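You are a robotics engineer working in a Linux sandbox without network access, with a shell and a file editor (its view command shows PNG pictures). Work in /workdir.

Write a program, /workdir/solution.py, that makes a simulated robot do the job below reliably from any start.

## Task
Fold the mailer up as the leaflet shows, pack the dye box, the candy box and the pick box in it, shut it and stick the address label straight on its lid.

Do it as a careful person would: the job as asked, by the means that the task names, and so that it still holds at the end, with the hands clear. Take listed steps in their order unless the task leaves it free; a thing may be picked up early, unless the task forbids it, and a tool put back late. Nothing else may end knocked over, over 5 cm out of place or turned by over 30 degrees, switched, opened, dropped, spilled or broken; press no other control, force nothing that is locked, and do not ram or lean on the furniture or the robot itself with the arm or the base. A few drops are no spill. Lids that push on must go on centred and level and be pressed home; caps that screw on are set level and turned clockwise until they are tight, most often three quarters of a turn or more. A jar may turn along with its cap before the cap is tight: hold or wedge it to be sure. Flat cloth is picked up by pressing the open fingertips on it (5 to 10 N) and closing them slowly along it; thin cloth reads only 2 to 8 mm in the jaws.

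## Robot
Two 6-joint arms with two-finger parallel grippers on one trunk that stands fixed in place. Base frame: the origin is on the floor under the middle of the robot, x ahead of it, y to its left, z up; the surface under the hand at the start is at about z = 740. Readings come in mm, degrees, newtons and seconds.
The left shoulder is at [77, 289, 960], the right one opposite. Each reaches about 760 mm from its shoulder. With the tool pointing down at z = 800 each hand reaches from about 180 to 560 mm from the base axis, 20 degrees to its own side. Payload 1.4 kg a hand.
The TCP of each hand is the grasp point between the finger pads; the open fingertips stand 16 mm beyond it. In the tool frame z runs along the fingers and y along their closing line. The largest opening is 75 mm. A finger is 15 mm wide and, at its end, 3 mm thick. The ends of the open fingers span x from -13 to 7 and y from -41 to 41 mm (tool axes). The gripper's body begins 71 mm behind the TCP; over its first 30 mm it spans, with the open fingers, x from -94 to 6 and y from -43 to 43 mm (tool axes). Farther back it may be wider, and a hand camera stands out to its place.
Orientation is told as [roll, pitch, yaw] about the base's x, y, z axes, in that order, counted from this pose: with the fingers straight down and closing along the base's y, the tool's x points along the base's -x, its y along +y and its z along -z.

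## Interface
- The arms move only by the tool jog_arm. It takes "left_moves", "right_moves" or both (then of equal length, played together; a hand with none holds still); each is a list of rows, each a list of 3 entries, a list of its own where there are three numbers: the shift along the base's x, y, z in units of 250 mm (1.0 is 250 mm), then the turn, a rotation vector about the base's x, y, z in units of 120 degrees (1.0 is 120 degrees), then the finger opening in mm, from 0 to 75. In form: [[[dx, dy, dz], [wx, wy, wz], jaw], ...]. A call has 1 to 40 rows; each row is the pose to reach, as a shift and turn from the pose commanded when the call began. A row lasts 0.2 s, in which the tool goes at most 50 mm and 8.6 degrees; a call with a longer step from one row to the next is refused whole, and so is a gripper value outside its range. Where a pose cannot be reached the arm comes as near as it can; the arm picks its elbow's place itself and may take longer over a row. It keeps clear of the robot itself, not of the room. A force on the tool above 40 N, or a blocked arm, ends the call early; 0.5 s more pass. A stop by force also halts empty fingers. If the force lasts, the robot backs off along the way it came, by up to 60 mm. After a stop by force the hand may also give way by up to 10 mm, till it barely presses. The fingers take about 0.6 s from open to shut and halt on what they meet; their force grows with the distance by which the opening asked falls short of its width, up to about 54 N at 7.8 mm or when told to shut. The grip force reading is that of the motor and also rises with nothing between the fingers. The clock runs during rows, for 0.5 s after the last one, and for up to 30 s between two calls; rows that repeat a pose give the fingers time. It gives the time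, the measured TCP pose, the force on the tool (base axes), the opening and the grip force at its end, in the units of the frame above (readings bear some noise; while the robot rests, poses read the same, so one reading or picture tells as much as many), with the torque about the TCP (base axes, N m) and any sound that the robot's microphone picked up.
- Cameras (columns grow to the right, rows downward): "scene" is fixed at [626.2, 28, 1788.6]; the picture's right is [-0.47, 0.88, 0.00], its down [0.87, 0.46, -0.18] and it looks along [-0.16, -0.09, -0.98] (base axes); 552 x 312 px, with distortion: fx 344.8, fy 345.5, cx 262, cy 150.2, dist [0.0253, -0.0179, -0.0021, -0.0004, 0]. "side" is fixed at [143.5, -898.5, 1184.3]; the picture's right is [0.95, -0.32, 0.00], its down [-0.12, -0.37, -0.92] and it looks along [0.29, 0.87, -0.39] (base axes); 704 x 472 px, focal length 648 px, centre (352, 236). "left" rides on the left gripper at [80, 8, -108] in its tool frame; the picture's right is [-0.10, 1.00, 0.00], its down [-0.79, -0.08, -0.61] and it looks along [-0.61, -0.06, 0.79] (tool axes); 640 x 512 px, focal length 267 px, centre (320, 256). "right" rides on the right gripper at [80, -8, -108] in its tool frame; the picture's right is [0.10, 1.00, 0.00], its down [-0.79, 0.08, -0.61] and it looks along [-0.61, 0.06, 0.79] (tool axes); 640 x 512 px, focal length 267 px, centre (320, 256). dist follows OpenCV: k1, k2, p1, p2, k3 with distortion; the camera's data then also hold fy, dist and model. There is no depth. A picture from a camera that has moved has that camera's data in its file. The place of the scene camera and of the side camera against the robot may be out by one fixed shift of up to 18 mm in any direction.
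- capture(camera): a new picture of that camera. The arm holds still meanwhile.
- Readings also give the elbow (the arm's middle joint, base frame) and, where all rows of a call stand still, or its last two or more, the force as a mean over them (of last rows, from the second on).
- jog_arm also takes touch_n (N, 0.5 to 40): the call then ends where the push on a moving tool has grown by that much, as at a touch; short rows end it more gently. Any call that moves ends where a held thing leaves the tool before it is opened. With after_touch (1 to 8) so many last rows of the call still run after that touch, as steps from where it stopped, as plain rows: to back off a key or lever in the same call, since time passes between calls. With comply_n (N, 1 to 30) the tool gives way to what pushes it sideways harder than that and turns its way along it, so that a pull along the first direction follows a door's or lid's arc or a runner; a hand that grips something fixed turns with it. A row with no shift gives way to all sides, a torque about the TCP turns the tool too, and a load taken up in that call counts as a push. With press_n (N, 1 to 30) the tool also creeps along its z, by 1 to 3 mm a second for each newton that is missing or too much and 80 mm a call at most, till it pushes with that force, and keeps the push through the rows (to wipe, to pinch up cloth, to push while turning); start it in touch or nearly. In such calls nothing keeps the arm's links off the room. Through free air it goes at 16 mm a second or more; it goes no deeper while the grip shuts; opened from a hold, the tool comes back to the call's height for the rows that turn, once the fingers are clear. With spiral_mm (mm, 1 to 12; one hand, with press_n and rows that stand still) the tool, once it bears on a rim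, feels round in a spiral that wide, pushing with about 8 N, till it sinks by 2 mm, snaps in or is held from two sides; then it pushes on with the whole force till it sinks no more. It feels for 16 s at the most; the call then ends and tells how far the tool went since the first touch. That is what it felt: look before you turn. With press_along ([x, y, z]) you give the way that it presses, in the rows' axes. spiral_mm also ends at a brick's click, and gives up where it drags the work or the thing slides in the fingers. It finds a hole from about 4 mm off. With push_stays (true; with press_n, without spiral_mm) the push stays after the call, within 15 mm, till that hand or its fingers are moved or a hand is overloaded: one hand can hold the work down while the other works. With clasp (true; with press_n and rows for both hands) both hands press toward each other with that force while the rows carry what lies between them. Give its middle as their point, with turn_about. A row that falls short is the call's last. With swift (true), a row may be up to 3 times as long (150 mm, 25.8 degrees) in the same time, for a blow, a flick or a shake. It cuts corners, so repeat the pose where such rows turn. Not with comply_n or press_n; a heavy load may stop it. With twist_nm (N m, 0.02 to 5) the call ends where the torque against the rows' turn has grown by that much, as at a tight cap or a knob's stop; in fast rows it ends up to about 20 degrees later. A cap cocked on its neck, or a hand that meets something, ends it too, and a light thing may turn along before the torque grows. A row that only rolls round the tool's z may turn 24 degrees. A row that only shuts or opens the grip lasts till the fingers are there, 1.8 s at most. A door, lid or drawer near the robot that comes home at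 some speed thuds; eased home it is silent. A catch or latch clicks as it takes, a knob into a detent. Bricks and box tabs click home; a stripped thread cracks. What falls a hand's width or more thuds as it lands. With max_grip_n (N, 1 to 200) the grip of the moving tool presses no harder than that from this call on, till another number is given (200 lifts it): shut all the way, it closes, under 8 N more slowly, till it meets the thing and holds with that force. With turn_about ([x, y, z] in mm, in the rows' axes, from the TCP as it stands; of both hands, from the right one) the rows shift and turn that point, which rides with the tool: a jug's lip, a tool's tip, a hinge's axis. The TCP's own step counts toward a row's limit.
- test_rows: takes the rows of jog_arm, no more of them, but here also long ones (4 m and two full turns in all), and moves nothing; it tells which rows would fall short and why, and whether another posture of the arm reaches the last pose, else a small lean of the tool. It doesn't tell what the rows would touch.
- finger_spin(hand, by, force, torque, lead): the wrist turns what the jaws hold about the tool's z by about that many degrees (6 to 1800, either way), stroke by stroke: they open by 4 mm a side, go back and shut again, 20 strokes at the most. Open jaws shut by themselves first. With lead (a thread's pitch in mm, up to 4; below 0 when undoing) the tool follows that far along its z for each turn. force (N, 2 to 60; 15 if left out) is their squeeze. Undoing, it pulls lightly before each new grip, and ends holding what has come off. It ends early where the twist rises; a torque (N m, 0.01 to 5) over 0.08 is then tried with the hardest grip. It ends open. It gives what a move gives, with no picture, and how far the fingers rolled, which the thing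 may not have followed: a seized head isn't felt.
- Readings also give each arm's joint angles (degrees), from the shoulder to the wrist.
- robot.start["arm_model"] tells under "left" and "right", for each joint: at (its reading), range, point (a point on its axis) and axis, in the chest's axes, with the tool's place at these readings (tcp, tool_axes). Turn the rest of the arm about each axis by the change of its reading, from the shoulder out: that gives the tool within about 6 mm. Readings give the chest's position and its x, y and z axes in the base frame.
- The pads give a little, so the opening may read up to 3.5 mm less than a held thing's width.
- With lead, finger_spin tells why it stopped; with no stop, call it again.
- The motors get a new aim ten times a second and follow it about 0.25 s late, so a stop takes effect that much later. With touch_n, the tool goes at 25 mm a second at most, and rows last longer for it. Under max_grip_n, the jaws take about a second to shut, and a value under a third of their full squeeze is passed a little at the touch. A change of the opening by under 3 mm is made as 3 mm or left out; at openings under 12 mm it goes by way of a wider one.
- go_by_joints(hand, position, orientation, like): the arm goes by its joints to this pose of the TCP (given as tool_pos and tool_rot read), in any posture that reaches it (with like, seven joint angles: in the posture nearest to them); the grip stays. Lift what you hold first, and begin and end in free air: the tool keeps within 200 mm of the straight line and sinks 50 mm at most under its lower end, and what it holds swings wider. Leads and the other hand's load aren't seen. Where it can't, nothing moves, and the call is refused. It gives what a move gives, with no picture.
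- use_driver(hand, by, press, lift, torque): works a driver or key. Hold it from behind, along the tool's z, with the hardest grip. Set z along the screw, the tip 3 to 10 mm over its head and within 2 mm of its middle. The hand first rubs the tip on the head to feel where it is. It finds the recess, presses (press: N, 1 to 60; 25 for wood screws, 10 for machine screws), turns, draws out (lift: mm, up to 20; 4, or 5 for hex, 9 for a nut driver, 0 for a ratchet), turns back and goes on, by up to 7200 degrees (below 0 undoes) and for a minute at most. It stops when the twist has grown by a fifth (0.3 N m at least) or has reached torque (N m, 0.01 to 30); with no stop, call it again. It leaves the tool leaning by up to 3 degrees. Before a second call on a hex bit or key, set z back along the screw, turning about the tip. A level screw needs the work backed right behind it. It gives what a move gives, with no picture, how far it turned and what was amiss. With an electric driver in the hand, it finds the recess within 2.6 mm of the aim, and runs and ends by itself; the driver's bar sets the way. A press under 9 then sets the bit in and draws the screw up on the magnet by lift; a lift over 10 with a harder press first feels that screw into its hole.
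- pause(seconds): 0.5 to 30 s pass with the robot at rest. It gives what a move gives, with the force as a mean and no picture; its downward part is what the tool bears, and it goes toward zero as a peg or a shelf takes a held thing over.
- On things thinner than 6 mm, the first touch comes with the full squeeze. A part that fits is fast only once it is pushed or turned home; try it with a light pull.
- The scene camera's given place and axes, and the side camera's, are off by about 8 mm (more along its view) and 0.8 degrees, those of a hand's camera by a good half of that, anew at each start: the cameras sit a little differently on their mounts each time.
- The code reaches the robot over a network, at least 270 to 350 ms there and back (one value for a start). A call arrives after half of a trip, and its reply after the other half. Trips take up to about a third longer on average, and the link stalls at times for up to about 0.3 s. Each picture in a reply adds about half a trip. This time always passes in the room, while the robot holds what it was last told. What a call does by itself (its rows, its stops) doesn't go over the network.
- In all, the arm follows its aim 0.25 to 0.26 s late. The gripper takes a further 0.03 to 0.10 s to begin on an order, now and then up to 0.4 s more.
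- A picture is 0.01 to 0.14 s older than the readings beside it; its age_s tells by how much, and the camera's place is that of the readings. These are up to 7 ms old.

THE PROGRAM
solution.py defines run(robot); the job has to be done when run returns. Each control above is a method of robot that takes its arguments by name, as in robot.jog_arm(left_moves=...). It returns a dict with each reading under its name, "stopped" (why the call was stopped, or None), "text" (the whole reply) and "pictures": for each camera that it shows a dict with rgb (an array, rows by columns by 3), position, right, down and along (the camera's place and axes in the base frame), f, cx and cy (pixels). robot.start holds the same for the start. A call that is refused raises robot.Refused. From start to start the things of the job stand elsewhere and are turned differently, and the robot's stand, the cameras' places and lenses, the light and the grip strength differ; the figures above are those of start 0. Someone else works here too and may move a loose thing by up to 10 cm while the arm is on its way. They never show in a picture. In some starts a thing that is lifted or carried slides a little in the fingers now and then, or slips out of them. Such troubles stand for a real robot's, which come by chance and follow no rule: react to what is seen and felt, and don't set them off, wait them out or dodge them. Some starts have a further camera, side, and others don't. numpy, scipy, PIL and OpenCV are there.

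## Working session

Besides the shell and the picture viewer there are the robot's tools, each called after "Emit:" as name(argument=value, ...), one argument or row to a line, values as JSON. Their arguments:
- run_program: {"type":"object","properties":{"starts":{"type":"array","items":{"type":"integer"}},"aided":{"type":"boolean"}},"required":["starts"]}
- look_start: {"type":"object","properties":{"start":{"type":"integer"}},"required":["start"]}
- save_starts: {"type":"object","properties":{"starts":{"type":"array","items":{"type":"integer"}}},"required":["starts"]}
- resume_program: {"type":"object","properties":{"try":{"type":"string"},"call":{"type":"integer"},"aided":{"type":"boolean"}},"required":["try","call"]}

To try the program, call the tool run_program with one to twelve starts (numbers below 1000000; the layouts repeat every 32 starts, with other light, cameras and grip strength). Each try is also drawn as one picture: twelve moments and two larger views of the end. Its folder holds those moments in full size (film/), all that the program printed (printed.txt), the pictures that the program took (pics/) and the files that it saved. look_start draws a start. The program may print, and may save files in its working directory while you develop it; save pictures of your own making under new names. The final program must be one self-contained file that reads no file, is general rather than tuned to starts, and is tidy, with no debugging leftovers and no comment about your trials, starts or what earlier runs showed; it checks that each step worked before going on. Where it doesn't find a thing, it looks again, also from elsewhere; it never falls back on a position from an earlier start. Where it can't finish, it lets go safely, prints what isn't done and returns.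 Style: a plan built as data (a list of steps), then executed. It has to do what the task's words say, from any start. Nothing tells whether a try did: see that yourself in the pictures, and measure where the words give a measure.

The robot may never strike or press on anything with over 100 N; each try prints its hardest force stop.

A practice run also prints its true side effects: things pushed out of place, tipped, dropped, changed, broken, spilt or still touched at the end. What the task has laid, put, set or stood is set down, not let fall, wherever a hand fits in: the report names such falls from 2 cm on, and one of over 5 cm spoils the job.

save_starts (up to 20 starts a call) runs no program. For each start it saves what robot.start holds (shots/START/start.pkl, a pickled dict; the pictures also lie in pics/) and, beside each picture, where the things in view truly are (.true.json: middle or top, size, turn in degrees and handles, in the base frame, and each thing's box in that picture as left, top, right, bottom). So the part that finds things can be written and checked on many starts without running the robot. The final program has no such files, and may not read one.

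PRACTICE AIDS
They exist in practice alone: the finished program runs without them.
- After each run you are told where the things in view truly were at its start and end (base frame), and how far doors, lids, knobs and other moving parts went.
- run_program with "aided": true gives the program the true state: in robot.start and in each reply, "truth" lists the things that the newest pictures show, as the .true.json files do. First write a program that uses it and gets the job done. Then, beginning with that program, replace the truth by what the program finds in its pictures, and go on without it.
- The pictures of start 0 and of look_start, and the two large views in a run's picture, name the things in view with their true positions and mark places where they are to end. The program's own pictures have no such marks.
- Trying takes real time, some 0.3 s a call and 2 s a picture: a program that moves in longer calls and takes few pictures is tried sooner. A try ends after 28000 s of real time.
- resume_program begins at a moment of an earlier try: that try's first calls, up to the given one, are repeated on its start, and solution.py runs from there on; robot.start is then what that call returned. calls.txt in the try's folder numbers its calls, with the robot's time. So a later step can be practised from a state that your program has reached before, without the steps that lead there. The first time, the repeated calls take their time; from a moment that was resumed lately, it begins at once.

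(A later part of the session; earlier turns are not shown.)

```bash
cd /workdir && ls && wc -l src/*.py && cat src/a_geometry.py src/b_arm.py
```

```text
__pycache__
build.py
calfit.py
chk.py
cl.py
comp.py
dev.py
dry.py
ed.py
ev.py
geo.py
job.py
kin.py
lib.py
montage.py
ms.py
off.py
old
ops.py
ops2.py
ops3.py
ops4.py
ops5.py
ops6.py
ops7.py
ops8.py
ops9.py
pics
probe_an.py
rect.py
rig.py
runs
shots
solution.py
src
start0
states
survey.py
t.py
t2.py
t3.py
t4.py
t5.py
tops.py
truths.py
v
vis.py
   117 src/a_geometry.py
   354 src/b_arm.py
   126 src/c_mailer.py
   260 src/d_view.py
   111 src/d_view2.py
   109 src/e_rig.py
    96 src/f_survey.py
   101 src/g_place.py
   131 src/h_fold.py
   305 src/i_fold.py
   179 src/j_pack.py
   131 src/k_shut.py
    81 src/l_label.py
    62 src/z_plan.py
  2163 total
"""Folds the mailer, packs the three boxes in it, shuts it and sticks the address label on its lid.

Lengths are in mm, angles in degrees and forces in N. Hand poses are written for the right hand in a
frame on the table (u to the right, v away from the robot, z up) and are mirrored for the left hand.
"""
import copy
import itertools
import math
import re
from contextlib import contextmanager
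from dataclasses import dataclass, replace

import cv2
import numpy as np
from scipy import ndimage
from scipy.spatial.transform import Rotation

TABLE = 740.0
UPRIGHT = np.eye(3)


class Trouble(Exception):
    """A step did not go as it should."""


# ---------------------------------------------------------------- geometry

def vec(*values):
    return np.array(values, float)


def rotation(vector):
    return cv2.Rodrigues(np.radians(np.asarray(vector, float)))[0]


def rotation_vector(matrix):
    return Rotation.from_matrix(matrix).as_rotvec(degrees=True)


def rx(angle):
    return rotation((angle, 0, 0))


def ry(angle):
    return rotation((0, angle, 0))


def rz(angle):
    return rotation((0, 0, angle))


def polar(angle):
    return vec(math.cos(math.radians(angle)), math.sin(math.radians(angle)))


def wrap(angle, period=360):
    return (angle + period / 2) % period - period / 2


def corners(*spans):
    return np.array(list(itertools.product(*spans)), float)


def rectangle(length, width, height=0, shift=0):
    return vec((1, 1, 0), (-1, 1, 0), (-1, -1, 0), (1, -1, 0)) * vec(length, width, 0) / 2 + vec(0, shift, height)


def dense(polygons, step=12):
    """Points along the outlines of polygons."""
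    return np.vstack([np.linspace(start, end, 1 + int(np.linalg.norm(end - start) / step), endpoint=False)
                      for polygon in polygons for start, end in zip(polygon, np.roll(polygon, -1, axis=0))])


@dataclass
class Frame:
    """A place on the table. At a yaw of -90 its v axis points straight away from the robot."""
    x: float
    y: float
    yaw: float = -90.0

    @property
    def origin(self):
        return vec(self.x, self.y, TABLE)

    @property
    def axes(self):
        return rz(self.yaw)

    def to_base(self, points):
        return np.asarray(points, float) @ self.axes.T + self.origin

    def to_local(self, points):
        return (np.asarray(points, float) - self.origin) @ self.axes

    def place(self):
        return Frame(self.x, self.y, self.yaw)

    def put(self, other):
        self.x, self.y, self.yaw = other.x, other.y, other.yaw

    def distance(self, other):
        return math.hypot(self.x - other.x, self.y - other.y)


def climb(score, start, steps, rounds=3):
    """Pattern search for the highest score near start."""
    best, steps = np.array(start, float), np.array(steps, float)
    top = score(best)
    for _ in range(rounds):
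        for _ in range(12):
            trials = [best + sign * step for step in np.diag(steps) for sign in (1, -1)]
            scores = [score(trial) for trial in trials]
            if max(scores) <= top:
                break
            best, top = trials[int(np.argmax(scores))], max(scores)
        steps /= 2
    return best, top


# ---------------------------------------------------------------- arms

TIP = 16.0                                              # fingertips beyond the TCP
CAMERA_PITCH = 37.7
DOWN = (0, 0, -1)
LEVEL = np.diag([-1.0, 1.0, -1.0])                      # tool axes at roll, pitch, yaw = 0
PLAIN = vec((0, -1, 0), (-1, 0, 0), (0, 0, -1))         # the same in a frame at a yaw of -90
JOINT_RANGE = vec((-148, 173), (-88, 118), (22, 175), (-88, 88), (2, 178), (-118, 118))
STIFFNESS = vec(320, 320, 320, 36, 15, 12)              # N m per radian
SAG = vec(0, 1.5, 0.8, 3.1, 8.0, 1.7)                   # bend beyond the readings, per metre of the hand's lever
FINGER = ((16, -5.5, 2), (-6, -29, 5.5), (-28, -56, 14), (-44, -94, 23), (-55, -94, 24.5))  # z, least x, thickness


def forward(side, angles):
    """TCP, tool axes, joint points and joint axes of the left (side 1) or right (side -1) arm."""
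    y = 300 * side
    points = vec((60, y, 960), (80, y, 960), (80, y, 1224), (20, y, 1469), (20, y, 1543), (20, y, 1543))
    axes = vec((0, 0, -side), (0, 1, 0), (0, 1, 0), (0, 1, 0), (-side, 0, 0), (0, 1, 0))
    turn, shift = UPRIGHT, np.zeros(3)
    for i, angle in enumerate(angles):
        step = rotation(axes[i] * angle)
        placed = turn @ points[i] + shift
        axes[i], turn = turn @ axes[i], turn @ step
        shift, points[i] = placed - turn @ points[i], placed
    return turn @ vec(64, 133.7 * side, 1543) + shift, turn @ vec((1, 0, 0), (0, 0, -side), (0, side, 0)), points, axes


def inverse(side, position, axes):
    """Joint angles for a tool pose, or None beyond the arm's length."""
    wx, wy, wz = (position - 166.3 * axes[:, 2] - 44 * axes[:, 0] - (60, 300 * side, 960)).tolist()
    (xx, yx, zx), (xy, yy, zy), (xz, yz, zz) = axes.tolist()
    swing = math.atan2(wy, wx)
    cos, sin = math.cos(swing), math.sin(swing)
    pitch = math.atan2(zx * cos + zy * sin, zz) % math.tau
    out, up = math.hypot(wx, wy) - 20 - 74 * math.sin(pitch), wz - 74 * math.cos(pitch)
    upper, fore = 264, math.hypot(60, 245)
    bend = (out ** 2 + up ** 2 - upper ** 2 - fore ** 2) / (2 * upper * fore)
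    if abs(bend) > 1:
        return None
    bend = math.acos(bend)
    shoulder = math.atan2(out, up) - math.atan2(fore * math.sin(bend), upper + fore * math.cos(bend))
    elbow = bend + math.atan2(60, 245)
    tilt = math.acos(max(-1, min(1, side * (zx * sin - zy * cos))))
    a, b, c = cos * math.cos(pitch), sin * math.cos(pitch), -math.sin(pitch)
    roll = side * math.atan2(a * yx + b * yy + c * yz, a * xx + b * xy + c * xz)
    return np.degrees((-side * swing, shoulder, elbow, pitch - shoulder - elbow, tilt, roll))


def leeway(side, position, axes):
    """How far the joints stay within their ranges."""
    angles = inverse(side, position, axes)
    if angles is None:
        return -60.0
    return min((angles - JOINT_RANGE[:, 0]).min(), (JOINT_RANGE[:, 1] - angles).min())


def within_reach(side, position, axes):
    """The pose itself, or the nearest one pitched about the fingertips that the arm reaches."""
    if leeway(side, position, axes) > 0.5:
        return position, axes
    tip = position + TIP * axes[:, 2]
    across = vec(300 * side - tip[1], tip[0] - 60, 0)
    for angle, sign in itertools.product(range(1, 50), (1, -1)):
        pitched = rotation(across / np.linalg.norm(across) * angle * sign) @ axes
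        if leeway(side, tip - TIP * pitched[:, 2], pitched) > 0.5:
            return tip - TIP * pitched[:, 2], pitched
    raise Trouble("a pose is out of reach")


def levers(side, angles, point=None):
    """Joint torques in N m per newton at a point, or else at the hand's centre of mass."""
    position, axes, points, joint_axes = forward(side, angles)
    point = position - axes @ (30, 0, 85) if point is None else point
    return np.cross(joint_axes, (point - points) / 1000)


class Calibration:
    """How an arm truly stands: shift and turn of its base, joint offsets, shift and turn of its camera."""
    USUAL = vec(1.8, 0, -1, 0, -1, 0, 0, 0.2, 0.1, 0.1, 0, 0, 0, 0, 0, 0, 0, 0)
    SPREAD = vec(9, 2.5, 1, 0.35, 0.5, 0.4, 0.5, 0.5, 0.4, 1.9, 1.6, 2.8, 3, 3.5, 12, 0.4, 0.4, 0.4)

    def __init__(self, side, values=USUAL):
        self.side, self.values, self.offsets = side, values, values[6:12]
        self.mount = np.r_[ry(-CAMERA_PITCH) @ values[12:15], values[15:]]
        shoulder = vec(60, 300 * side, 960)
        self.turn = rotation(values[3:6])
        self.shift = values[:3] + shoulder - self.turn @ shoulder

    def bend(self, angles):
        return self.offsets + SAG * (levers(self.side, angles) @ DOWN)

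    def true_pose(self, angles):
        """TCP, tool axes and joint points at these joint readings."""
        position, axes, points, _ = forward(self.side, angles + self.bend(angles))
        return self.turn @ position + self.shift, self.turn @ axes, points @ self.turn.T + self.shift

    def readings(self, position, axes):
        """The joint readings at which the tool truly has this pose, or a near one."""
        angles = inverse(self.side, *within_reach(self.side, self.turn.T @ (position - self.shift), self.turn.T @ axes))
        return angles - self.bend(angles)

    def camera_pose(self, view):
        """Where the hand's camera truly was for a picture."""
        (read, read_axes), (position, axes, _) = forward(self.side, view.angles)[:2], self.true_pose(view.angles)
        position = position + axes @ (read_axes.T @ (view.given.position - read) + self.mount[:3])
        return position, axes @ rotation(self.mount[3:]) @ read_axes.T @ view.given.axes

    def fingertip_pixels(self, view):
        """Where the open fingertips show in a picture."""
        position, axes = forward(self.side, view.angles)[:2]
        camera = view.given.moved(np.r_[axes @ self.mount[:3], axes @ self.mount[3:]])
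        return camera.project(corners((6,), (-39.2, 39.2), (15.5,)) @ axes.T + position)


def gripper_parts(jaw):
    """The gripper as convex sets of points in tool axes: finger pieces, body, motor and camera."""
    parts = [np.vstack([corners((x, 6.5), (sign * jaw / 2, sign * (jaw / 2 + thick)), (z,)) for z, x, thick in pair])
             for pair in zip(FINGER, FINGER[1:]) for sign in (1, -1)]
    motor = vec(*[(*(30 * polar(angle) - (44, 0)), z) for angle in range(0, 360, 45) for z in (-81, -205)])
    return parts + [corners((-94, 7), (-43, 43), (-53, -81)), motor, corners((-15, 108), (-20, 20), (-106, -140))]


def gap(points, position, axes, jaw):
    """How far the gripper is from the nearest of these points; negative if one is within it."""
    half = max(43, jaw / 2 + 24)
    middles = vec((-11, 0, 5), (-25, 0, -17), (-44, 0, -54), (-44, 0, -160), (46, 0, -123))
    sizes = vec((18, jaw / 2 + 6, 11), (32, jaw / 2 + 14, 11), (51, half, 27), (30, 30, 80), (62, 20, 17))
    beyond = np.abs((points - position) @ axes - middles[:, None]) - sizes[:, None]
    return (np.linalg.norm(np.maximum(beyond, 0), axis=2) + np.minimum(beyond.max(axis=2), 0)).min()


def between(start, end, step, turn_step):
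    """Evenly spaced poses after one pose up to another."""
    shift, turn = end[0] - start[0], rotation_vector(end[1] @ start[1].T)
    count = math.ceil(max(np.linalg.norm(shift) / step, np.linalg.norm(turn) / turn_step, 1e-6))
    return [(start[0] + share * shift, rotation(share * turn) @ start[1]) for share in np.arange(1, count + 1) / count]


@dataclass
class Spot:
    """A pose of the hand, given by where a fingertip is."""
    tip: tuple
    turn: np.ndarray = None     # from fingers down, closing along u
    jaw: float = 0
    push: tuple = (0, 0, 0)     # force that the tip is to exert
    finger: int = 0             # which tip: 0 midway; unturned, 1 is the outer and -1 the inner one
    grip: float = None          # opening to ask for, where the card is to keep the fingers at jaw

    def __post_init__(self):
        self.tip = np.array(self.tip, float)
        self.turn = UPRIGHT if self.turn is None else self.turn

    def shifted(self, u=0, v=0, z=0):
        return replace(self, tip=self.tip + (u, v, z))

    def backed(self, distance):
        """The same pose, drawn back along the fingers."""
        return replace(self, tip=self.tip + distance * self.turn[:, 2])

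    def centred(self):
        """The same pose, given by the point between the fingertips."""
        return replace(self, tip=self.tip - self.turn[:, 0] * self.finger * self.jaw / 2, finger=0)

    def raised(self):
        """Higher by as much as a leaning fingertip's corner hangs below its middle."""
        return self.shifted(z=6 * abs(self.turn[2, 1]))

    def pressing(self, force):
        return replace(self, push=(0, 0, -force))

    def opened(self, jaw):
        return replace(self, jaw=jaw, grip=None)


class Hand:
    """One arm. It keeps track of its commanded pose and allows for the give of its joints."""

    def __init__(self, rig, name, frame):
        self.rig, self.name, self.frame = rig, name, frame
        self.side = 1 if name == "left" else -1
        self.mirror = np.diag([-self.side, 1.0, 1.0])
        self.calibration, self.wood = Calibration(self.side), None
        self.aim, self.jaw = self.reading(), min(75.0, self.opening)

    @property
    def other(self):
        return self.rig.right if self.side == 1 else self.rig.left

    @property
    def opening(self):
        return self.rig.last[self.name + "_opening"]

    @contextmanager
    def working_in(self, frame):
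        usual, self.frame = self.frame, frame
        try:
            yield
        finally:
            self.frame = usual

    def reading(self):
        turn = Rotation.from_euler("xyz", self.rig.last[self.name + "_tool_rot"], degrees=True).as_matrix()
        return vec(*self.rig.last[self.name + "_tool_pos"]), turn @ LEVEL

    def angles(self):
        return inverse(self.side, *self.reading())

    def true_pose(self):
        return self.calibration.true_pose(self.angles())

    def spot(self, finger=0):
        """Where the hand is now, in its frame."""
        position, axes = self.true_pose()[:2]
        turn = self.mirror @ self.frame.axes.T @ axes @ np.diag([1, -self.side, 1]) @ PLAIN.T
        tip = self.mirror @ self.frame.to_local(position) + turn @ vec(finger * self.opening / 2, 0, -TIP)
        return Spot(tip, turn, self.opening, finger=finger, grip=self.jaw)

    def pose(self, spot, frame=None):
        """TCP and tool axes for a spot."""
        frame = frame or self.frame
        centre = spot.tip - spot.turn @ vec(spot.finger * spot.jaw / 2, 0, -TIP)
        axes = frame.axes @ self.mirror @ spot.turn @ PLAIN @ np.diag([1, -self.side, 1])
        return frame.to_base(self.mirror @ centre), axes

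    def leeway(self, spots, frame=None):
        return min(leeway(self.side, *self.pose(spot, frame)) for spot in spots)

    def command(self, spot):
        """The pose and opening to command so that the hand comes to the spot and pushes as it says."""
        angles = self.calibration.readings(*self.pose(spot))
        position, axes = forward(self.side, angles)[:2]
        tip = position + axes @ (0, self.side * spot.finger * spot.jaw / 2, TIP)
        torque = levers(self.side, angles, tip) @ self.frame.axes @ self.mirror @ spot.push
        position, axes = forward(self.side, angles + np.degrees(torque / STIFFNESS))[:2]
        return position, axes, spot.jaw if spot.grip is None else spot.grip

    def push(self):
        """The force that the fingertips exert, from how far the joints trail their command."""
        position, axes = self.reading()
        angles, aimed = self.angles(), inverse(self.side, *within_reach(self.side, *self.aim))
        weight = 1 / vec(1, 1, 1, 0.15, 0.1, 0.1)
        lever = levers(self.side, angles, position + TIP * axes[:, 2]) * weight[:, None]
        force = np.linalg.lstsq(lever, np.radians(aimed - angles) * STIFFNESS * weight, rcond=None)[0]
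        return self.mirror @ self.frame.axes.T @ force

    def go(self, *spots, **options):
        return self.follow([self.command(spot) for spot in spots], **options)

    def risk(self, pose, jaw, obstacles):
        """Grows as a pose comes near to obstacles or to the ends of the joints' ranges."""
        return max(0, 25 - gap(obstacles, *pose, jaw)) ** 2 + 30 * max(0, 2 - leeway(self.side, *pose))

    def travel(self, spot, speed=240, rest=0):
        """Goes to a spot through free air, over or round the mailer and the other hand."""
        mailer, obstacles = self.rig.mailer, self.rig.obstacles(self)
        start, goal, jaw = self.true_pose()[:2], self.pose(spot), max(spot.jaw, self.opening)

        def moved(pose, height, out=-np.inf, front=np.inf):
            u, v, z = self.mirror @ mailer.to_local(pose[0])
            return mailer.to_base(self.mirror @ (max(u, out), min(v, front), max(z, height))), pose[1]

        def cost(way):
            poses = [pose for leg in zip([start] + way, way + [goal]) for pose in between(*leg, 30, 12)]
            return sum(self.risk(pose, jaw, obstacles) + 3 for pose in poses)

        ways = [[]]
        for height in (120, 200, 260):
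            first, last = moved(start, height), moved(goal, height)
            ways += [[first], [last], [first, last], [first, moved(start, height, 290), moved(goal, height, 290), last]]
            ways += [[first, (moved(start, height, 280, -50)[0], axes), last] for axes in (start[1], goal[1])]
        end = self.command(spot)
        vias = [(*forward(self.side, self.calibration.readings(*pose))[:2], self.jaw) for pose in min(ways, key=cost)]
        self.follow(vias + [end], speed=speed, rest=rest)

    def grip(self, jaw, rest=3, **options):
        return self.follow([(*self.aim, jaw)], rest=rest, **options)

    def nudge(self, shift, **options):
        return self.follow([(self.aim[0] + shift, self.aim[1], self.jaw)], **options)

    def follow(self, goals, speed=200, spin=40, rest=0, **options):
        """Moves through commanded poses, then stands still for so many rows. Returns what was heard."""
        rows = [(*within_reach(self.side, *pose), goal[2])
                for start, goal in zip([self.aim] + goals, goals) for pose in between(start, goal, speed / 5, spin / 5)]
        rows += rows[-1:] * rest
        heard = ""
        while rows:
            done = self.send(rows[:40], options)
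            rows, heard = rows[done:], heard + str(self.rig.last.get("heard") or "")
        return heard

    def send(self, rows, options):
        """One jog call. Returns how many of the rows are done."""
        start, start_axes = self.aim
        moves = [[((position - start) / 250).tolist(), (rotation_vector(axes @ start_axes.T) / 120).tolist(), float(jaw)]
                 for position, axes, jaw in rows]
        reply = self.rig.call("jog_arm", **{self.name + "_moves": moves}, **options)
        stopped = str(reply["stopped"] or "")
        row = re.search(r"row (\d+)", stopped)
        done = min(max(int(row.group(1)), 1), len(rows)) if row else len(rows)
        position, axes, self.jaw = rows[done - 1]
        if "press_n" in options:
            height = self.reading()[0][2] - max(0, reply[self.name + "_contact_force"][2]) / 2
            position = vec(*position[:2], height)
        self.aim = self.reading() if "now the measured" in stopped else (position, axes)
        if stopped and "left the tool" not in stopped:
            self.aim = self.reading()
            raise Trouble(f"the {self.name} hand was stopped: {stopped}")
        return done

    def miss(self, spot):
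        """Goes to a spot in free air. Returns how far the joints' friction keeps the tip from it, along u and v."""
        self.go(spot, speed=60, rest=2)
        return np.clip(spot.tip - self.spot(spot.finger).tip, -4, 4)[:2]

    def settle(self, spot):
        """Lowers the fingertips till they press as the spot says. Returns how much higher than the spot that is."""
        height, touch = 3.0, [spot.pressing(0).shifted(z=-3)] * 2
        for _ in range(4):
            self.go(*touch, spot.shifted(z=height), speed=30, rest=1)
            excess, touch = spot.push[2] - self.push()[2] - 3, []
            if abs(excess) < 3:
                break
            height += np.clip(excess / 4, -3, 3)
        return height

    def pinch(self, spot, **options):
        """Shuts the fingers on card."""
        self.go(spot, rest=4, max_grip_n=200, **options)
        if self.opening < 1:
            raise Trouble(f"the {self.name} hand missed the card")

    def swing(self, spots, force, **options):
        """Moves on from the first spot through the others while it presses the work down on the table."""
        goals = [self.command(spot) for spot in spots]
        sunk = vec(0, 0, self.aim[0][2] - goals[0][0][2])
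        return self.follow([(position + sunk, axes, jaw) for position, axes, jaw in goals[1:]], speed=60, spin=25,
                           press_n=force, press_along=DOWN, **options)

    def leave(self, jaw=24, distance=90):
        """Lets go and draws back along the fingers."""
        self.grip(jaw)
        self.nudge(-distance * self.aim[1][:, 2], speed=150, rest=1)
        self.anchor()

    def anchor(self):
        """Makes the commanded pose certain again after pressing. The hand has to be in free air."""
        position, axes = self.reading()
        angles = Rotation.from_matrix(axes @ LEVEL).as_euler("xyz", degrees=True)
        self.rig.call("go_by_joints", hand=self.name, position=position.tolist(), orientation=angles.tolist(),
                      like=self.rig.last[self.name + "_joint angles"])
        self.aim = position, axes
```

```bash
cd /workdir && cat src/c_mailer.py src/e_rig.py
```

```text
# ---------------------------------------------------------------- the mailer

HALF = 1.4      # half the card's thickness; the hinges lie this high


def mirrored(outline):
    return [(-u, v) for u, v in outline[::-1]]


def both_halves(outline):
    return outline + mirrored(outline)


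class Panel:
    """A piece of the blank, as it lies flat: its hinge, its outline and points along that outline."""

    def __init__(self, parent, hinge, axis, outline):
        self.parent, self.hinge, self.axis = parent, vec(*hinge, HALF), vec(*axis, 0)
        self.outline = vec(*[(u, v, HALF) for u, v in outline])
        points, tangents = [], []
        for start, end in zip(self.outline, np.roll(self.outline, -1, axis=0)):
            length = np.linalg.norm(end - start)
            count = max(1, int(length / 5))
            points += [start + (end - start) * (i + 0.5) / count for i in range(count)]
            tangents += [(end - start) / length] * count
        self.points, self.tangents = np.array(points), np.array(tangents)

    def contains(self, points):
        (u0, v0, _), (u1, v1, _) = self.outline.T, np.roll(self.outline, -1, axis=0).T
        u, v = points[:, :1], points[:, 1:2]
        return (((v0 > v) != (v1 > v)) & (u < u0 + (u1 - u0) * (v - v0) / (v1 - v0 + 1e-9))).sum(axis=1) % 2 == 1


def cut_blank():
    ear = [(100, 61.5), (149.5, 61.5), (153.5, 65.5), (153.5, 110.5), (129, 124), (100, 126.5)]
    wing = [(92.5, 131.5), (104.6, 133.6), (114.7, 138.6), (124.8, 146.1), (134.9, 156.2), (152.8, 180.8),
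            (152.8, 214.5), (92.5, 236.3)]
    panels = {
        "base": Panel(None, (0, 0), (1, 0), both_halves([(103.3, -59), (103.3, 59)])),
        "front wall": Panel("base", (0, -59), (-1, 0),
                            both_halves([(3, -118.6), (7.3, -121.2), (10.3, -128.5), (100, -128.5), (100, -59)])),
        "back wall": Panel("base", (0, 59), (1, 0), both_halves([(100, 59), (100, 129.2)])),
        "lid": Panel("back wall", (0, 129.2), (1, 0), both_halves([(92.5, 129.2), (92.5, 243.6)])),
        "tuck flap": Panel("lid", (0, 243.6), (1, 0),
                           both_halves([(88.7, 243.6), (88.7, 287), (86, 296), (79, 303.5), (70, 306.6)])),
    }
    for side, sign in (("right", 1), ("left", -1)):
        for name, parent, hinge, outline in (
                ("outer wall", "base", 103.3, [(103.3, -59.2), (173.3, -59.2), (173.3, 59.2), (103.3, 59.2)]),
                ("wall top", side + " outer wall", 173.3, [(173.3, -56), (180.1, -55.7), (180.1, 55.7), (173.3, 56)]),
                ("inner wall", side + " wall top", 180.1, [(180.1, -55.7), (247.3, -53), (247.3, 53), (180.1, 55.7)]),
                ("back ear", "back wall", 100, ear),
                ("front ear", "front wall", 100, [(u, -v) for u, v in ear[::-1]]),
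                ("lid wing", "lid", 92.5, wing)):
            outline = outline if sign > 0 else mirrored(outline)
            panels[f"{side} {name}"] = Panel(parent, (sign * hinge, 0), (0, -sign), outline)
    return panels


PANELS = cut_blank()


class Mailer(Frame):
    """The mailer: the place of its base's middle and the angle of each crease (0 flat, 90 folded)."""

    def __init__(self, x=0.0, y=0.0, yaw=-90.0):
        super().__init__(x, y, yaw)
        self.angles = dict.fromkeys(PANELS, 0.0)

    def changed(self, place=None, **angles):
        other = Mailer(*(place if place is not None else (self.x, self.y, self.yaw)))
        other.angles = {**self.angles, **angles}
        return other

    def poses(self):
        """Turn and shift of each panel, from the flat blank to the base frame."""
        poses = {"base": (self.axes, self.origin)}
        for name, panel in PANELS.items():
            if panel.parent:
                turn, shift = poses[panel.parent]
                folded = turn @ rotation(panel.axis * self.angles[name])
                poses[name] = folded, shift + (turn - folded) @ panel.hinge
        return poses

    def polygons(self):
        return [PANELS[name].outline @ turn.T + shift for name, (turn, shift) in self.poses().items()]

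    def surface(self):
        """Points on the edges and the faces of the panels."""
        return dense([(polygon - polygon.mean(axis=0)) * size + polygon.mean(axis=0) for polygon in self.polygons() for size in (1, 0.4)], 40)

    def first_hit(self, eye, points):
        """Where the rays from the eye first meet card: 1 is at the points, infinite is nowhere."""
        first = np.full(len(points), np.inf)
        for name, (turn, shift) in self.poses().items():
            start, rays = (eye - shift) @ turn, (points - eye) @ turn
            share = (HALF - start[2]) / (rays[:, 2] + 1e-9)
            hit = (share > 0) & (share < first) & PANELS[name].contains(start + share[:, None] * rays)
            first[hit] = share[hit]
        return first

    def rim(self, eye, names):
        """Points on the panels' outlines, on the face that the eye sees, and the way out across the line of sight.

        Returns each point's panel, its place on the flat blank, its place in the room and that way.
        """
        poses, parts = self.poses(), []
        for name in names:
            panel, (turn, shift) = PANELS[name], poses[name]
            face = np.sign((eye - shift) @ turn[:, 2] - HALF)
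            flat = panel.points + (0, 0, HALF * face)
            placed = flat @ turn.T + shift
            out = np.cross(panel.tangents @ turn.T, eye - placed) * face
            parts.append((np.full(len(flat), name), flat, placed, out / np.linalg.norm(out, axis=1, keepdims=True)))
        return [np.concatenate(column) for column in zip(*parts)]


def with_children(names):
    """The panels that move with these creases."""
    found = []
    for name, panel in PANELS.items():
        if name in names or panel.parent in found:
            found.append(name)
    return found


# ---------------------------------------------------------------- the robot and its cameras

REST = Spot((340, 0, 200))                  # in HOME
HOME = Frame(330, 0)
CAMERA = vec(0, -80, 124)                   # from the fingertips of an unturned hand
SIGHT = vec(0, 0.24, -0.97)                 # through the middle of what the gripper leaves open


def arm_solids(hand):
    """The hand and its arm as convex sets of points."""
    position, axes, joints = hand.true_pose()
    ball = np.vstack([np.eye(3), -np.eye(3), corners((-1, 1), (-1, 1), (-1, 1)) / math.sqrt(3)])
    links = [np.vstack([joints[i] + ball * radius, joints[i + 1] + ball * radius]) for i, radius in ((1, 65), (2, 55), (3, 50))]
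    return [part @ axes.T + position for part in gripper_parts(hand.opening)], links


def find_fingertips(views):
    """The pixels of the two open fingertips: the dark wedges that stay the same in all of a hand's pictures."""
    brightest = np.max([view.rgb[190:270, 200:440, 0] for view in views], axis=0).astype(np.float32)
    fine = cv2.resize(brightest, None, fx=4, fy=4, interpolation=cv2.INTER_CUBIC)
    dark = fine < (np.percentile(fine, 3) + np.median(fine[:40])) / 2
    tips = []
    for first in (0, 480):
        blobs, _ = ndimage.label(dark[:, first:first + 480])
        rows, columns = np.nonzero(blobs == np.bincount(blobs[-1], minlength=2)[1:].argmax() + 1)
        if len(rows) < 2000 or rows.min() == 0:
            return None
        tips.append((first + columns[rows < rows.min() + 6].mean(), rows.min()))
    return (vec(*tips) - 1.5) / 4 + (200, 190)


def looking_at(target, turn, distance):
    """The spot from which the hand's camera has the target in plain view."""
    return Spot(vec(*target) - turn @ (SIGHT * distance + CAMERA), turn)


class Rig:
    """The robot: its two hands, its latest readings and its cameras."""

    def __init__(self, robot, mailer):
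        self.robot, self.last, self.mailer, self.clutter = robot, robot.start, mailer, np.zeros((0, 3))
        self.left, self.right = self.hands = Hand(self, "left", mailer), Hand(self, "right", mailer)

    def obstacles(self, hand):
        """Points on what a hand may run into: the mailer, the other hand and what stands on the table."""
        gripper, links = arm_solids(hand.other)
        return np.vstack([self.mailer.surface(), *gripper, dense(gripper[-3:], 40), links[-1], self.clutter])

    def call(self, control, **arguments):
        try:
            reply = getattr(self.robot, control)(**arguments)
        except self.robot.Refused as refusal:
            raise Trouble(f"{control} was refused: {refusal}") from refusal
        self.last = reply if "left_tool_pos" in reply else self.last
        return reply

    def shoot(self, hand=None):
        """A picture from a hand's camera or the scene camera, with the robot itself left out."""
        name = hand.name if hand else "scene"
        view = View(self.call("capture", camera=name)["pictures"][name])
        if hand:
            view.side, view.wood, view.angles, view.given = hand.side, hand.wood, hand.angles(), copy.copy(view)
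            view.position, view.axes = hand.calibration.camera_pose(view)
        for each in self.hands:
            gripper, links = arm_solids(each)
            if each is hand:
                view.hide(gripper[:-1], 14)
            else:
                view.hide(gripper + links, 10)
        return view

    def calibrate(self, views, blank):
        """Finds how the arms truly stand, and the blank's place, from the hands' pictures of the flat blank."""
        shots = {1: [], -1: []}
        for view in views:
            fitted, information, count = align(view, blank)
            if count > 90:
                covariance = 1.6 * np.linalg.inv(information + 1e-4 * np.eye(6)) + np.diag([0.6] * 3 + [0.08] * 3) ** 2
                shots[view.side].append((view, fitted, np.linalg.cholesky(np.linalg.inv(covariance)).T))
        if min(map(len, shots.values())) < 4:
            raise Trouble("the hands' cameras do not see enough of the blank")
        tips = {side: find_fingertips([view for view in views if view.side == side]) for side in shots}

        def misfit(values):
            errors, turn = [], rz(values[38])
            for side, own in zip(shots, values[:36].reshape(2, 18)):
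                arm = Calibration(side, Calibration.USUAL + own * Calibration.SPREAD)
                if tips[side] is not None:
                    errors.append((arm.fingertip_pixels(shots[side][0][0]) - tips[side]).ravel() / 0.6)
                for view, fitted, weight in shots[side]:
                    position, axes = arm.camera_pose(view)
                    position = blank.origin + turn.T @ (position - blank.origin - vec(*values[36:38], 0))
                    errors.append(weight @ np.r_[position - fitted.position, rotation_vector(turn.T @ axes @ fitted.axes.T)])
            return np.concatenate(errors)

        values, prior = np.zeros(39), np.diag([1.0] * 36 + [0.0] * 3)
        for scale in (100, 6, 2, 2):
            errors = misfit(values)
            slopes = np.array([(misfit(values + step) - errors) / 0.01 for step in np.eye(39) * 0.01]).T
            weighted = slopes.T / np.sqrt(1 + (errors / scale) ** 2)
            values -= np.linalg.solve(weighted @ slopes + prior, weighted @ errors + prior @ values)
        for hand, own in zip(self.hands, values[:36].reshape(2, 18)):
            hand.calibration = Calibration(hand.side, Calibration.USUAL + own * Calibration.SPREAD)
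            for view in views:
                if view.side == hand.side:
                    view.position, view.axes = hand.calibration.camera_pose(view)
        blank.put(Frame(blank.x + values[36], blank.y + values[37], blank.yaw + values[38]))
```

```bash
cd /workdir && cat src/f_survey.py src/g_place.py src/h_fold.py
```

```text
# ---------------------------------------------------------------- the job's state, and looking

TOUR = ((-30, 10, 15, 310), (0, 0, 30, 290), (0, 0, 0, 240), (0, 30, 0, 290), (45, 15, 5, 350), (60, 0, 25, 300),
        (90, 0, 0, 240), (90, 45, 0, 290), (125, 22, 12, 320))      # yaw, lean out, lean back, distance
OVERVIEWS = (((300, 240, 0), 28), ((330, -20, 0), 0))               # target in HOME, lean back
ABOVE = Spot((60, 30, 150), rx(8))
OVER_FRONT = Spot((140, 5, 170), ry(20) @ rz(90))
BEFORE = Spot((60, -110, 170), rx(30))
BESIDE = Spot((230, 20, 230), ry(50) @ rz(90))


def facing(hand, place):
    """A frame at a place whose v axis points away from the hand's shoulder."""
    return Frame(place.x, place.y, math.degrees(math.atan2(place.y - 300 * hand.side, place.x - 60)) - 90)


class Job:
    """The robot and all that it knows of the table."""

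    def __init__(self, robot):
        self.mailer = Mailer()
        self.rig = Rig(robot, self.mailer)
        self.boxes, self.packed, self.label, self.table = {}, [], None, None

    def picture(self, hand, spot, frame=None):
        """A picture from a spot, or from a safer one near it."""
        obstacles = self.rig.obstacles(hand)
        with hand.working_in(frame or self.mailer):
            shift = min(corners((0, 30, 60), (0, -30, 30, 60), (0, -20, 30)),
                        key=lambda shift: hand.risk(hand.pose(spot.shifted(*shift)), spot.jaw, obstacles) + np.abs(shift).sum() / 2)
            hand.travel(spot.shifted(*shift), rest=2)
        return self.rig.shoot(hand)

    def picture_of(self, hand, place, height, distance):
        """A picture of something on the table, from as steeply above as the hand gets."""
        frame = Frame(place.x, place.y, np.clip(facing(hand, place).yaw, -130, -50))
        spot = max((looking_at((0, 0, height), rx(back), distance).opened(75) for back in (-10, 0, 12, 24, 36, 48)),
                   key=lambda spot: min(hand.leeway([spot], frame), 12) + spot.turn[2, 2])
        return self.picture(hand, spot, frame)

    def look(self, hand, spot, spans=None, frame=None):
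        """Finds the mailer's place anew, and the angles of the creases in spans (least and most for each)."""
        views = [self.picture(hand, spot, frame)]
        for attempt in range(3):
            seen, share = locate(views, self.mailer, spans or {}, far=attempt > 0)
            if share > 0.4:
                self.mailer.put(seen)
                self.mailer.angles = seen.angles
                return
            if attempt:
                views = [self.picture(hand, spot.shifted(30, -20, 60), frame)]
        raise Trouble("the mailer is not to be found")

    def angle(self, crease):
        return self.mailer.angles[crease]


def rest(hand, jaw=None):
    """Takes the hand up and out to its own side."""
    with hand.working_in(HOME):
        spot = REST.opened(hand.jaw if jaw is None else jaw)
        if np.linalg.norm(hand.spot().tip - spot.tip) > 15 or spot.jaw != hand.jaw:
            hand.travel(spot)


def survey(job):
    """Finds the blank, calibrates the arms on it from all round, and finds the other things."""
    rig, views = job.rig, []
    for hand in rig.hands:
        rest(hand, 75)
        views += [job.picture(hand, looking_at(target, rx(back), 370).opened(75), HOME) for target, back in OVERVIEWS]
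        rest(hand)
    middle = find_blank(views + [rig.shoot()])[0].to_base((0, 50, 0))
    centre = Frame(np.clip(middle[0], 370, 470), np.clip(middle[1], -120, 60))
    for hand in rig.hands:
        spots = [looking_at((50, 0, 0), rx(back) @ ry(out) @ rz(yaw), distance).opened(75) for yaw, out, back, distance in TOUR]
        views += [job.picture(hand, spot, centre) for spot in spots if hand.leeway([spot], centre) > 1]
        rest(hand)
    blank, score = find_blank(views)
    if score < 0.5:
        raise Trouble("the blank is not to be found")
    rig.calibrate(views, blank)
    job.mailer.put(blank)
    for hand in rig.hands:
        own = [view for view in views if view.side == hand.side]
        hand.wood = wood_colour(own, blank)
        for view in own:
            view.wood = hand.wood
    chart = Chart((TRUNK - 20, 850), (blank.y - 480, blank.y + 480))
    job.boxes, job.label = {name: find_box(views, name, chart) for name in BOXES}, find_label(views, chart)
    if job.label is None or None in job.boxes.values():
        raise Trouble("the boxes and the label are not all to be found")
    job.table = Table(views, blank, job.boxes, job.label)
    rig.clutter = job.table.clutter()


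# ---------------------------------------------------------------- choosing places

LOCAL = Frame(0, 0, 0)
SLAB = vec(166, TABLE + 115)    # the upper front edge of the robot's foot: x and z


def clearance(beside, above):
    """The least distance from a block, of points that are so far beside it and above it; negative within it."""
    return (np.hypot(np.maximum(beside, 0), np.maximum(above, 0)) + np.minimum(np.maximum(beside, above), 0)).min()


class Demand:
    """What some work asks of a place: that the hands reach its spots, and room for them and for what they work on."""

    def __init__(self, job, spots, body, foot, avoid=None, obstacles=None):
        self.table, self.body, self.obstacles = job.table, body, obstacles
        self.avoid = avoid or job.table.clear_of([box_outline(*box) for box in job.boxes.items()])
        self.poses = [(hand.side, *hand.pose(spot, LOCAL)) for hand, spot in spots]
        hands = np.vstack([np.vstack(gripper_parts(spot.jaw)) @ axes.T + position - LOCAL.origin
                           for (_, spot), (_, position, axes) in zip(spots, self.poses)])
        self.hands = hands[hands[:, 2] < max(150, hands[:, 2].min() + 1)]
        self.low = np.vstack([points[points[:, 2] < BOX_HEIGHT + 20] for points in (body, hands)])
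        self.foot = np.vstack([foot, hands[hands[:, 2] < 6]])

    def margins(self, place):
        """How much there is to spare, in degrees of the joints' ranges or in units of 4 mm."""
        axes, shift, table = place.axes, vec(place.x, place.y, 0), self.table
        reach = min(leeway(side, axes @ position + shift, axes @ turn) for side, position, turn in self.poses)
        body, hands, low, foot = map(place.to_base, (self.body, self.hands, self.low, self.foot))
        lengths = (clearance(table.room(hands), self.hands[:, 2] - CLUTTER), table.room(body).min() + 8,
                   clearance(self.avoid(low), self.low[:, 2] - BOX_HEIGHT) + 8, table.inset(foot).min() + 8,
                   table.inset(body).min() + 110, clearance(*(hands[:, ::2] - SLAB).T))
        if self.obstacles is not None:
            lengths += (min(gap(self.obstacles, axes @ position + shift, axes @ turn, 70) for _, position, turn in self.poses),)
        return np.r_[reach, vec(*lengths) / 4]

    def cost(self, place):
        margins = self.margins(place)
        return float((np.maximum(0, 8 - margins) ** 2 + 40 * np.maximum(0, 2 - margins)).sum())


def mailer_demand(job, spots, mailer=None, avoid=None):
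    body = dense((mailer or job.mailer).changed((0, 0, 0)).polygons()) - LOCAL.origin
    return Demand(job, spots, body[body[:, 2] < CLUTTER + 10], rectangle(200, 90, shift=14), avoid)


def best_station(job, demand, near):
    """The best place for the mailer, facing the robot and not needlessly far from a given one."""
    def score(values):
        place = Frame(*values)
        return -demand.cost(place) - (place.distance(near) / 60) ** 2 - ((place.yaw + 90) / 8) ** 2

    grid = corners(job.table.front + np.arange(50, 300, 25), range(-150, 151, 30), range(-126, -53, 12))
    return Frame(*climb(score, max(grid, key=score), (12, 15, 6))[0])


def blend(keys, step=15):
    """Places along a way through these (x, y, yaw), about so many mm or a third as many degrees apart."""
    legs = [np.linspace(a, b, 2 + int(np.abs((b - a) * (1, 1, 3)).max() / step))[1:] for a, b in zip(keys, keys[1:])]
    return np.vstack(legs)


def route(job, goal):
    """A way for the flat blank to a place, turning about its middle where there is most room."""
    middle, mailer = vec(0, 63, 0), job.mailer
    outline = (dense([panel.outline for panel in PANELS.values()], 25) - middle) @ (1, 1j, 0)
    start, end = mailer.to_base(middle)[:2], goal.to_base(middle)[:2]
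    short = wrap(goal.yaw - mailer.yaw)

    def cost(way):
        points = (way[:, :2] @ (1, 1j))[:, None] + np.exp(1j * np.radians(way[:, 2:])) * outline
        points = np.dstack([points.real, points.imag])
        tight = np.maximum(0, 25 - job.table.room(points).min(axis=1))
        overhang = np.maximum(0, -20 - job.table.inset(points).min(axis=1))
        return tight.max() ** 2 + (tight ** 2).sum() / 20 + overhang.max() ** 2 / 100 + 3 * len(way)

    vias = [(start + end) / 2, *(end + corners(range(-120, 41, 20), range(-150, 151, 30)))]
    ways = [blend([vec(*start, mailer.yaw), vec(*via, mailer.yaw + share * turn),
                   vec(*via, mailer.yaw + (1 - share) * turn), vec(*end, mailer.yaw + turn)])
            for turn in (short, short - math.copysign(360, short)) if abs(turn) < 230 for via in vias for share in (0, 0.25, 0.5)]
    return [Frame(*(way[:2] - (rz(way[2]) @ middle)[:2]), wrap(way[2])) for way in min(ways, key=cost)]


def carry(job, hand, spot, way):
    """Takes the mailer along a way by the hold that the hand has on it."""
    goals = []
    for place in [job.mailer.place()] + way if way else []:
        job.mailer.put(place)
        goals.append(hand.command(spot.shifted(z=3)))
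    hand.follow(goals + [hand.command(spot)], speed=80, spin=25, rest=1)


def way_to_station(job, spots):
    """The way to a better place for the work at these spots; empty if the present one will do."""
    demand, mailer = mailer_demand(job, spots), job.mailer
    goal = best_station(job, demand, mailer)
    if demand.cost(mailer) < demand.cost(goal) + 6:
        return []
    return [Frame(*values) for values in blend([vec(mailer.x, mailer.y, mailer.yaw), vec(goal.x, goal.y, goal.yaw)], 30)]


# ---------------------------------------------------------------- folding: poses

@dataclass
class Leaf:
    """A panel that lies flat, as a hand takes it."""
    crease: str
    hinge: tuple
    out: tuple          # from the hinge to the free edge
    length: float
    turn: np.ndarray    # the hand's, with a finger on each side of the panel
    gap: float          # how far behind the hinge the one finger stands
    squeeze: float
    press: float

    def folded(self, angle):
        return rotation(np.cross((*self.out, 0), (0, 0, 1)) * angle)

    def astride(self, angle, jaw, behind, height=2.8, press=0, grip=None):
        """One finger on the card behind the hinge, and the hand turned up about it by an angle."""
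        out = vec(*self.out, 0)
        push = -out * press * 0.2 * (angle > 0) - (0, 0, press)
        finger = -int(np.sign(out @ self.turn[:, 0]))
        return Spot(vec(*self.hinge, height) - out * behind, self.folded(angle) @ self.turn, jaw, push, finger, grip).raised()

    def pinched(self, angle, radius, jaw=0):
        """The fingers on both faces of the panel as it stands at an angle."""
        tip = vec(*self.hinge, HALF) + self.folded(angle) @ (*self.out, 0) * radius
        return Spot(tip, self.folded(angle - 90) @ self.turn, jaw)

    def strokes(self):
        return [self.astride(angle, 75, self.gap) for angle in (0, 44)]


def back_ear(hand, sign=1, flip=0, lean=25):
    name = hand.name if sign > 0 else hand.other.name
    return Leaf(f"{name} back ear", (100 * sign, 92), (sign, 0), 53.5, rx(lean) @ rz(flip), 9, 5.5, 18)


def inner_wall(hand):
    return Leaf(f"{hand.name} inner wall", (180.1, 0), (1, 0), 67.2, rx(10), 4.5, 7, 18)


def front_wall(u=50, lean=10):
    return Leaf("front wall", (u, -59), (0, -1), 69.5, ry(lean) @ rz(90), 2, 11, 20)


BACK_WALL_UP = 83
ON_BASE = Spot((70, 0, 2), ry(12), 20).pressing(12)
ON_SIDE = Spot((150, 10, 2), ry(10), 20).pressing(10)
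ON_WALL = Spot((100, -15, 48), rx(25))
ON_FRONT = Spot((68, -59.5, 45), ry(30) @ rz(90))


def ear_push(angle, radius=40, force=0):
    """Shut fingers against the outer face of a back ear."""
    normal = polar(angle + 90)
    u, z = vec(100, HALF + 2) + radius * polar(angle) - 3 * normal
    return Spot((u, 92, z), rx(20) @ ry(np.interp(angle, (60, 150), (25, 8))), push=(force * normal[0], 0, force * normal[1]))


def front_ear_hold(angle, jaw=0, yaw=None):
    """The fingers from above on a front ear, once the front wall stands."""
    turn = rx(4) @ rz((angle if yaw is None else yaw) - 90)
    return Spot(vec(100, -59, HALF) + rx(4) @ (*(34 * polar(angle)), 42), turn, jaw)


def back_ear_hold(wall, lean, ear=90, jaw=0):
    """The fingers on a standing back ear, with the back wall at an angle."""
    tip = vec(0, 59, HALF) + rx(wall) @ (100 + 37 * polar(ear)[0], 26, 37 * polar(ear)[1])
    return Spot(tip, rx(wall) @ ry(90 - ear) @ rx(lean), jaw).backed(-8)


def at_side(u, z, lean, jaw, back, finger=-1, push=(0, 0, 0)):
    return Spot((u, -20, z), rx(back) @ ry(lean), jaw, push, finger)


def on_roll(outer, inner, radius, lean, jaw, force=0, back=27):
    """The inner finger against the inner wall, with the outer wall at one angle and the inner one folded on by another."""
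    normal = polar(outer + inner - 90)
    top = vec(103.3, HALF) + 70 * polar(outer) + 6.8 * polar(outer + max(inner / 4, min(90, inner - 42)))
    u, z = top + radius * polar(outer + inner) + HALF * normal
    return at_side(u, z, lean, jaw, back, push=(-force * normal[0], 0, -force * normal[1]))


ROLL_START = [at_side(265, 80, 30, 0, 10), at_side(268, 25, 42, 0, 10), at_side(265, 5, 42, 0, 10)]
ROLL_UP = [at_side(232, 5, 42, 0, 10), on_roll(12, 20, 45, 42, 0, back=10), on_roll(30, 30, 40, 42, 0, 3, 14),
           on_roll(60, 36, 30, 42, 30, 5, 22), on_roll(86, 42, 24, 42, 60, 6)]
ROLL_IN = [on_roll(90, 65, 27, 38, 56, 8), on_roll(90, 95, 32, 30, 48, 8), on_roll(90, 120, 38, 16, 45, 7),
           on_roll(90, 145, 46, 4, 37, 6)]
ROLL_HOME = [at_side(82, 24, -3, 25, 27, push=(3, 0, 0)), at_side(90, 28, -2, 15, 24, push=(2, 0, 0)),
             at_side(100, 32, 0, 0, 22, 0)]


def raising_grips(job, count):
    """The hands take turns at the back ears to raise the back wall: each grip's hand, first and last angle, and lean."""
    angles = np.linspace(0, BACK_WALL_UP, count + 1)
    return [(job.rig.hands[(count - 1 - i) % 2], first, last, 37 - last) for i, (first, last) in enumerate(zip(angles, angles[1:]))]


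def done_by(hand, spots, hold=None):
    return [(hand, spot) for spot in spots] + ([(hand.other, hold)] if hold else [])


def side_work(job):
    hand = job.rig.right
    spots = back_ear(hand, lean=30).strokes() + inner_wall(hand).strokes() + [ear_push(35, 62), ear_push(158), ON_BASE]
    return done_by(hand, spots) + done_by(hand.other, spots)


def front_stroke_work(hand):
    return done_by(hand, [front_wall().astride(0, 0, 3), front_wall().astride(40, 75, 3)])


def front_wall_work(hand):
    return done_by(hand, [front_wall(20, 35).pinched(angle, 34) for angle in (66, 100, 148)])


def raising_work(job, count):
    return [(hand, back_ear_hold(wall, lean)) for hand, *walls, lean in raising_grips(job, count) for wall in walls]


def ear_work(job):
    spots = [front_ear_hold(angle) for angle in (14, 90, 158)] + [ON_SIDE]
    return done_by(job.rig.left, spots) + done_by(job.rig.right, spots) + raising_work(job, 4)


def roll_work(hand):
    hold = ON_WALL if hand.side > 0 else back_ear_hold(BACK_WALL_UP, 37 - BACK_WALL_UP)
    return done_by(hand, ROLL_START + ROLL_UP + ROLL_IN + ROLL_HOME, hold)
```

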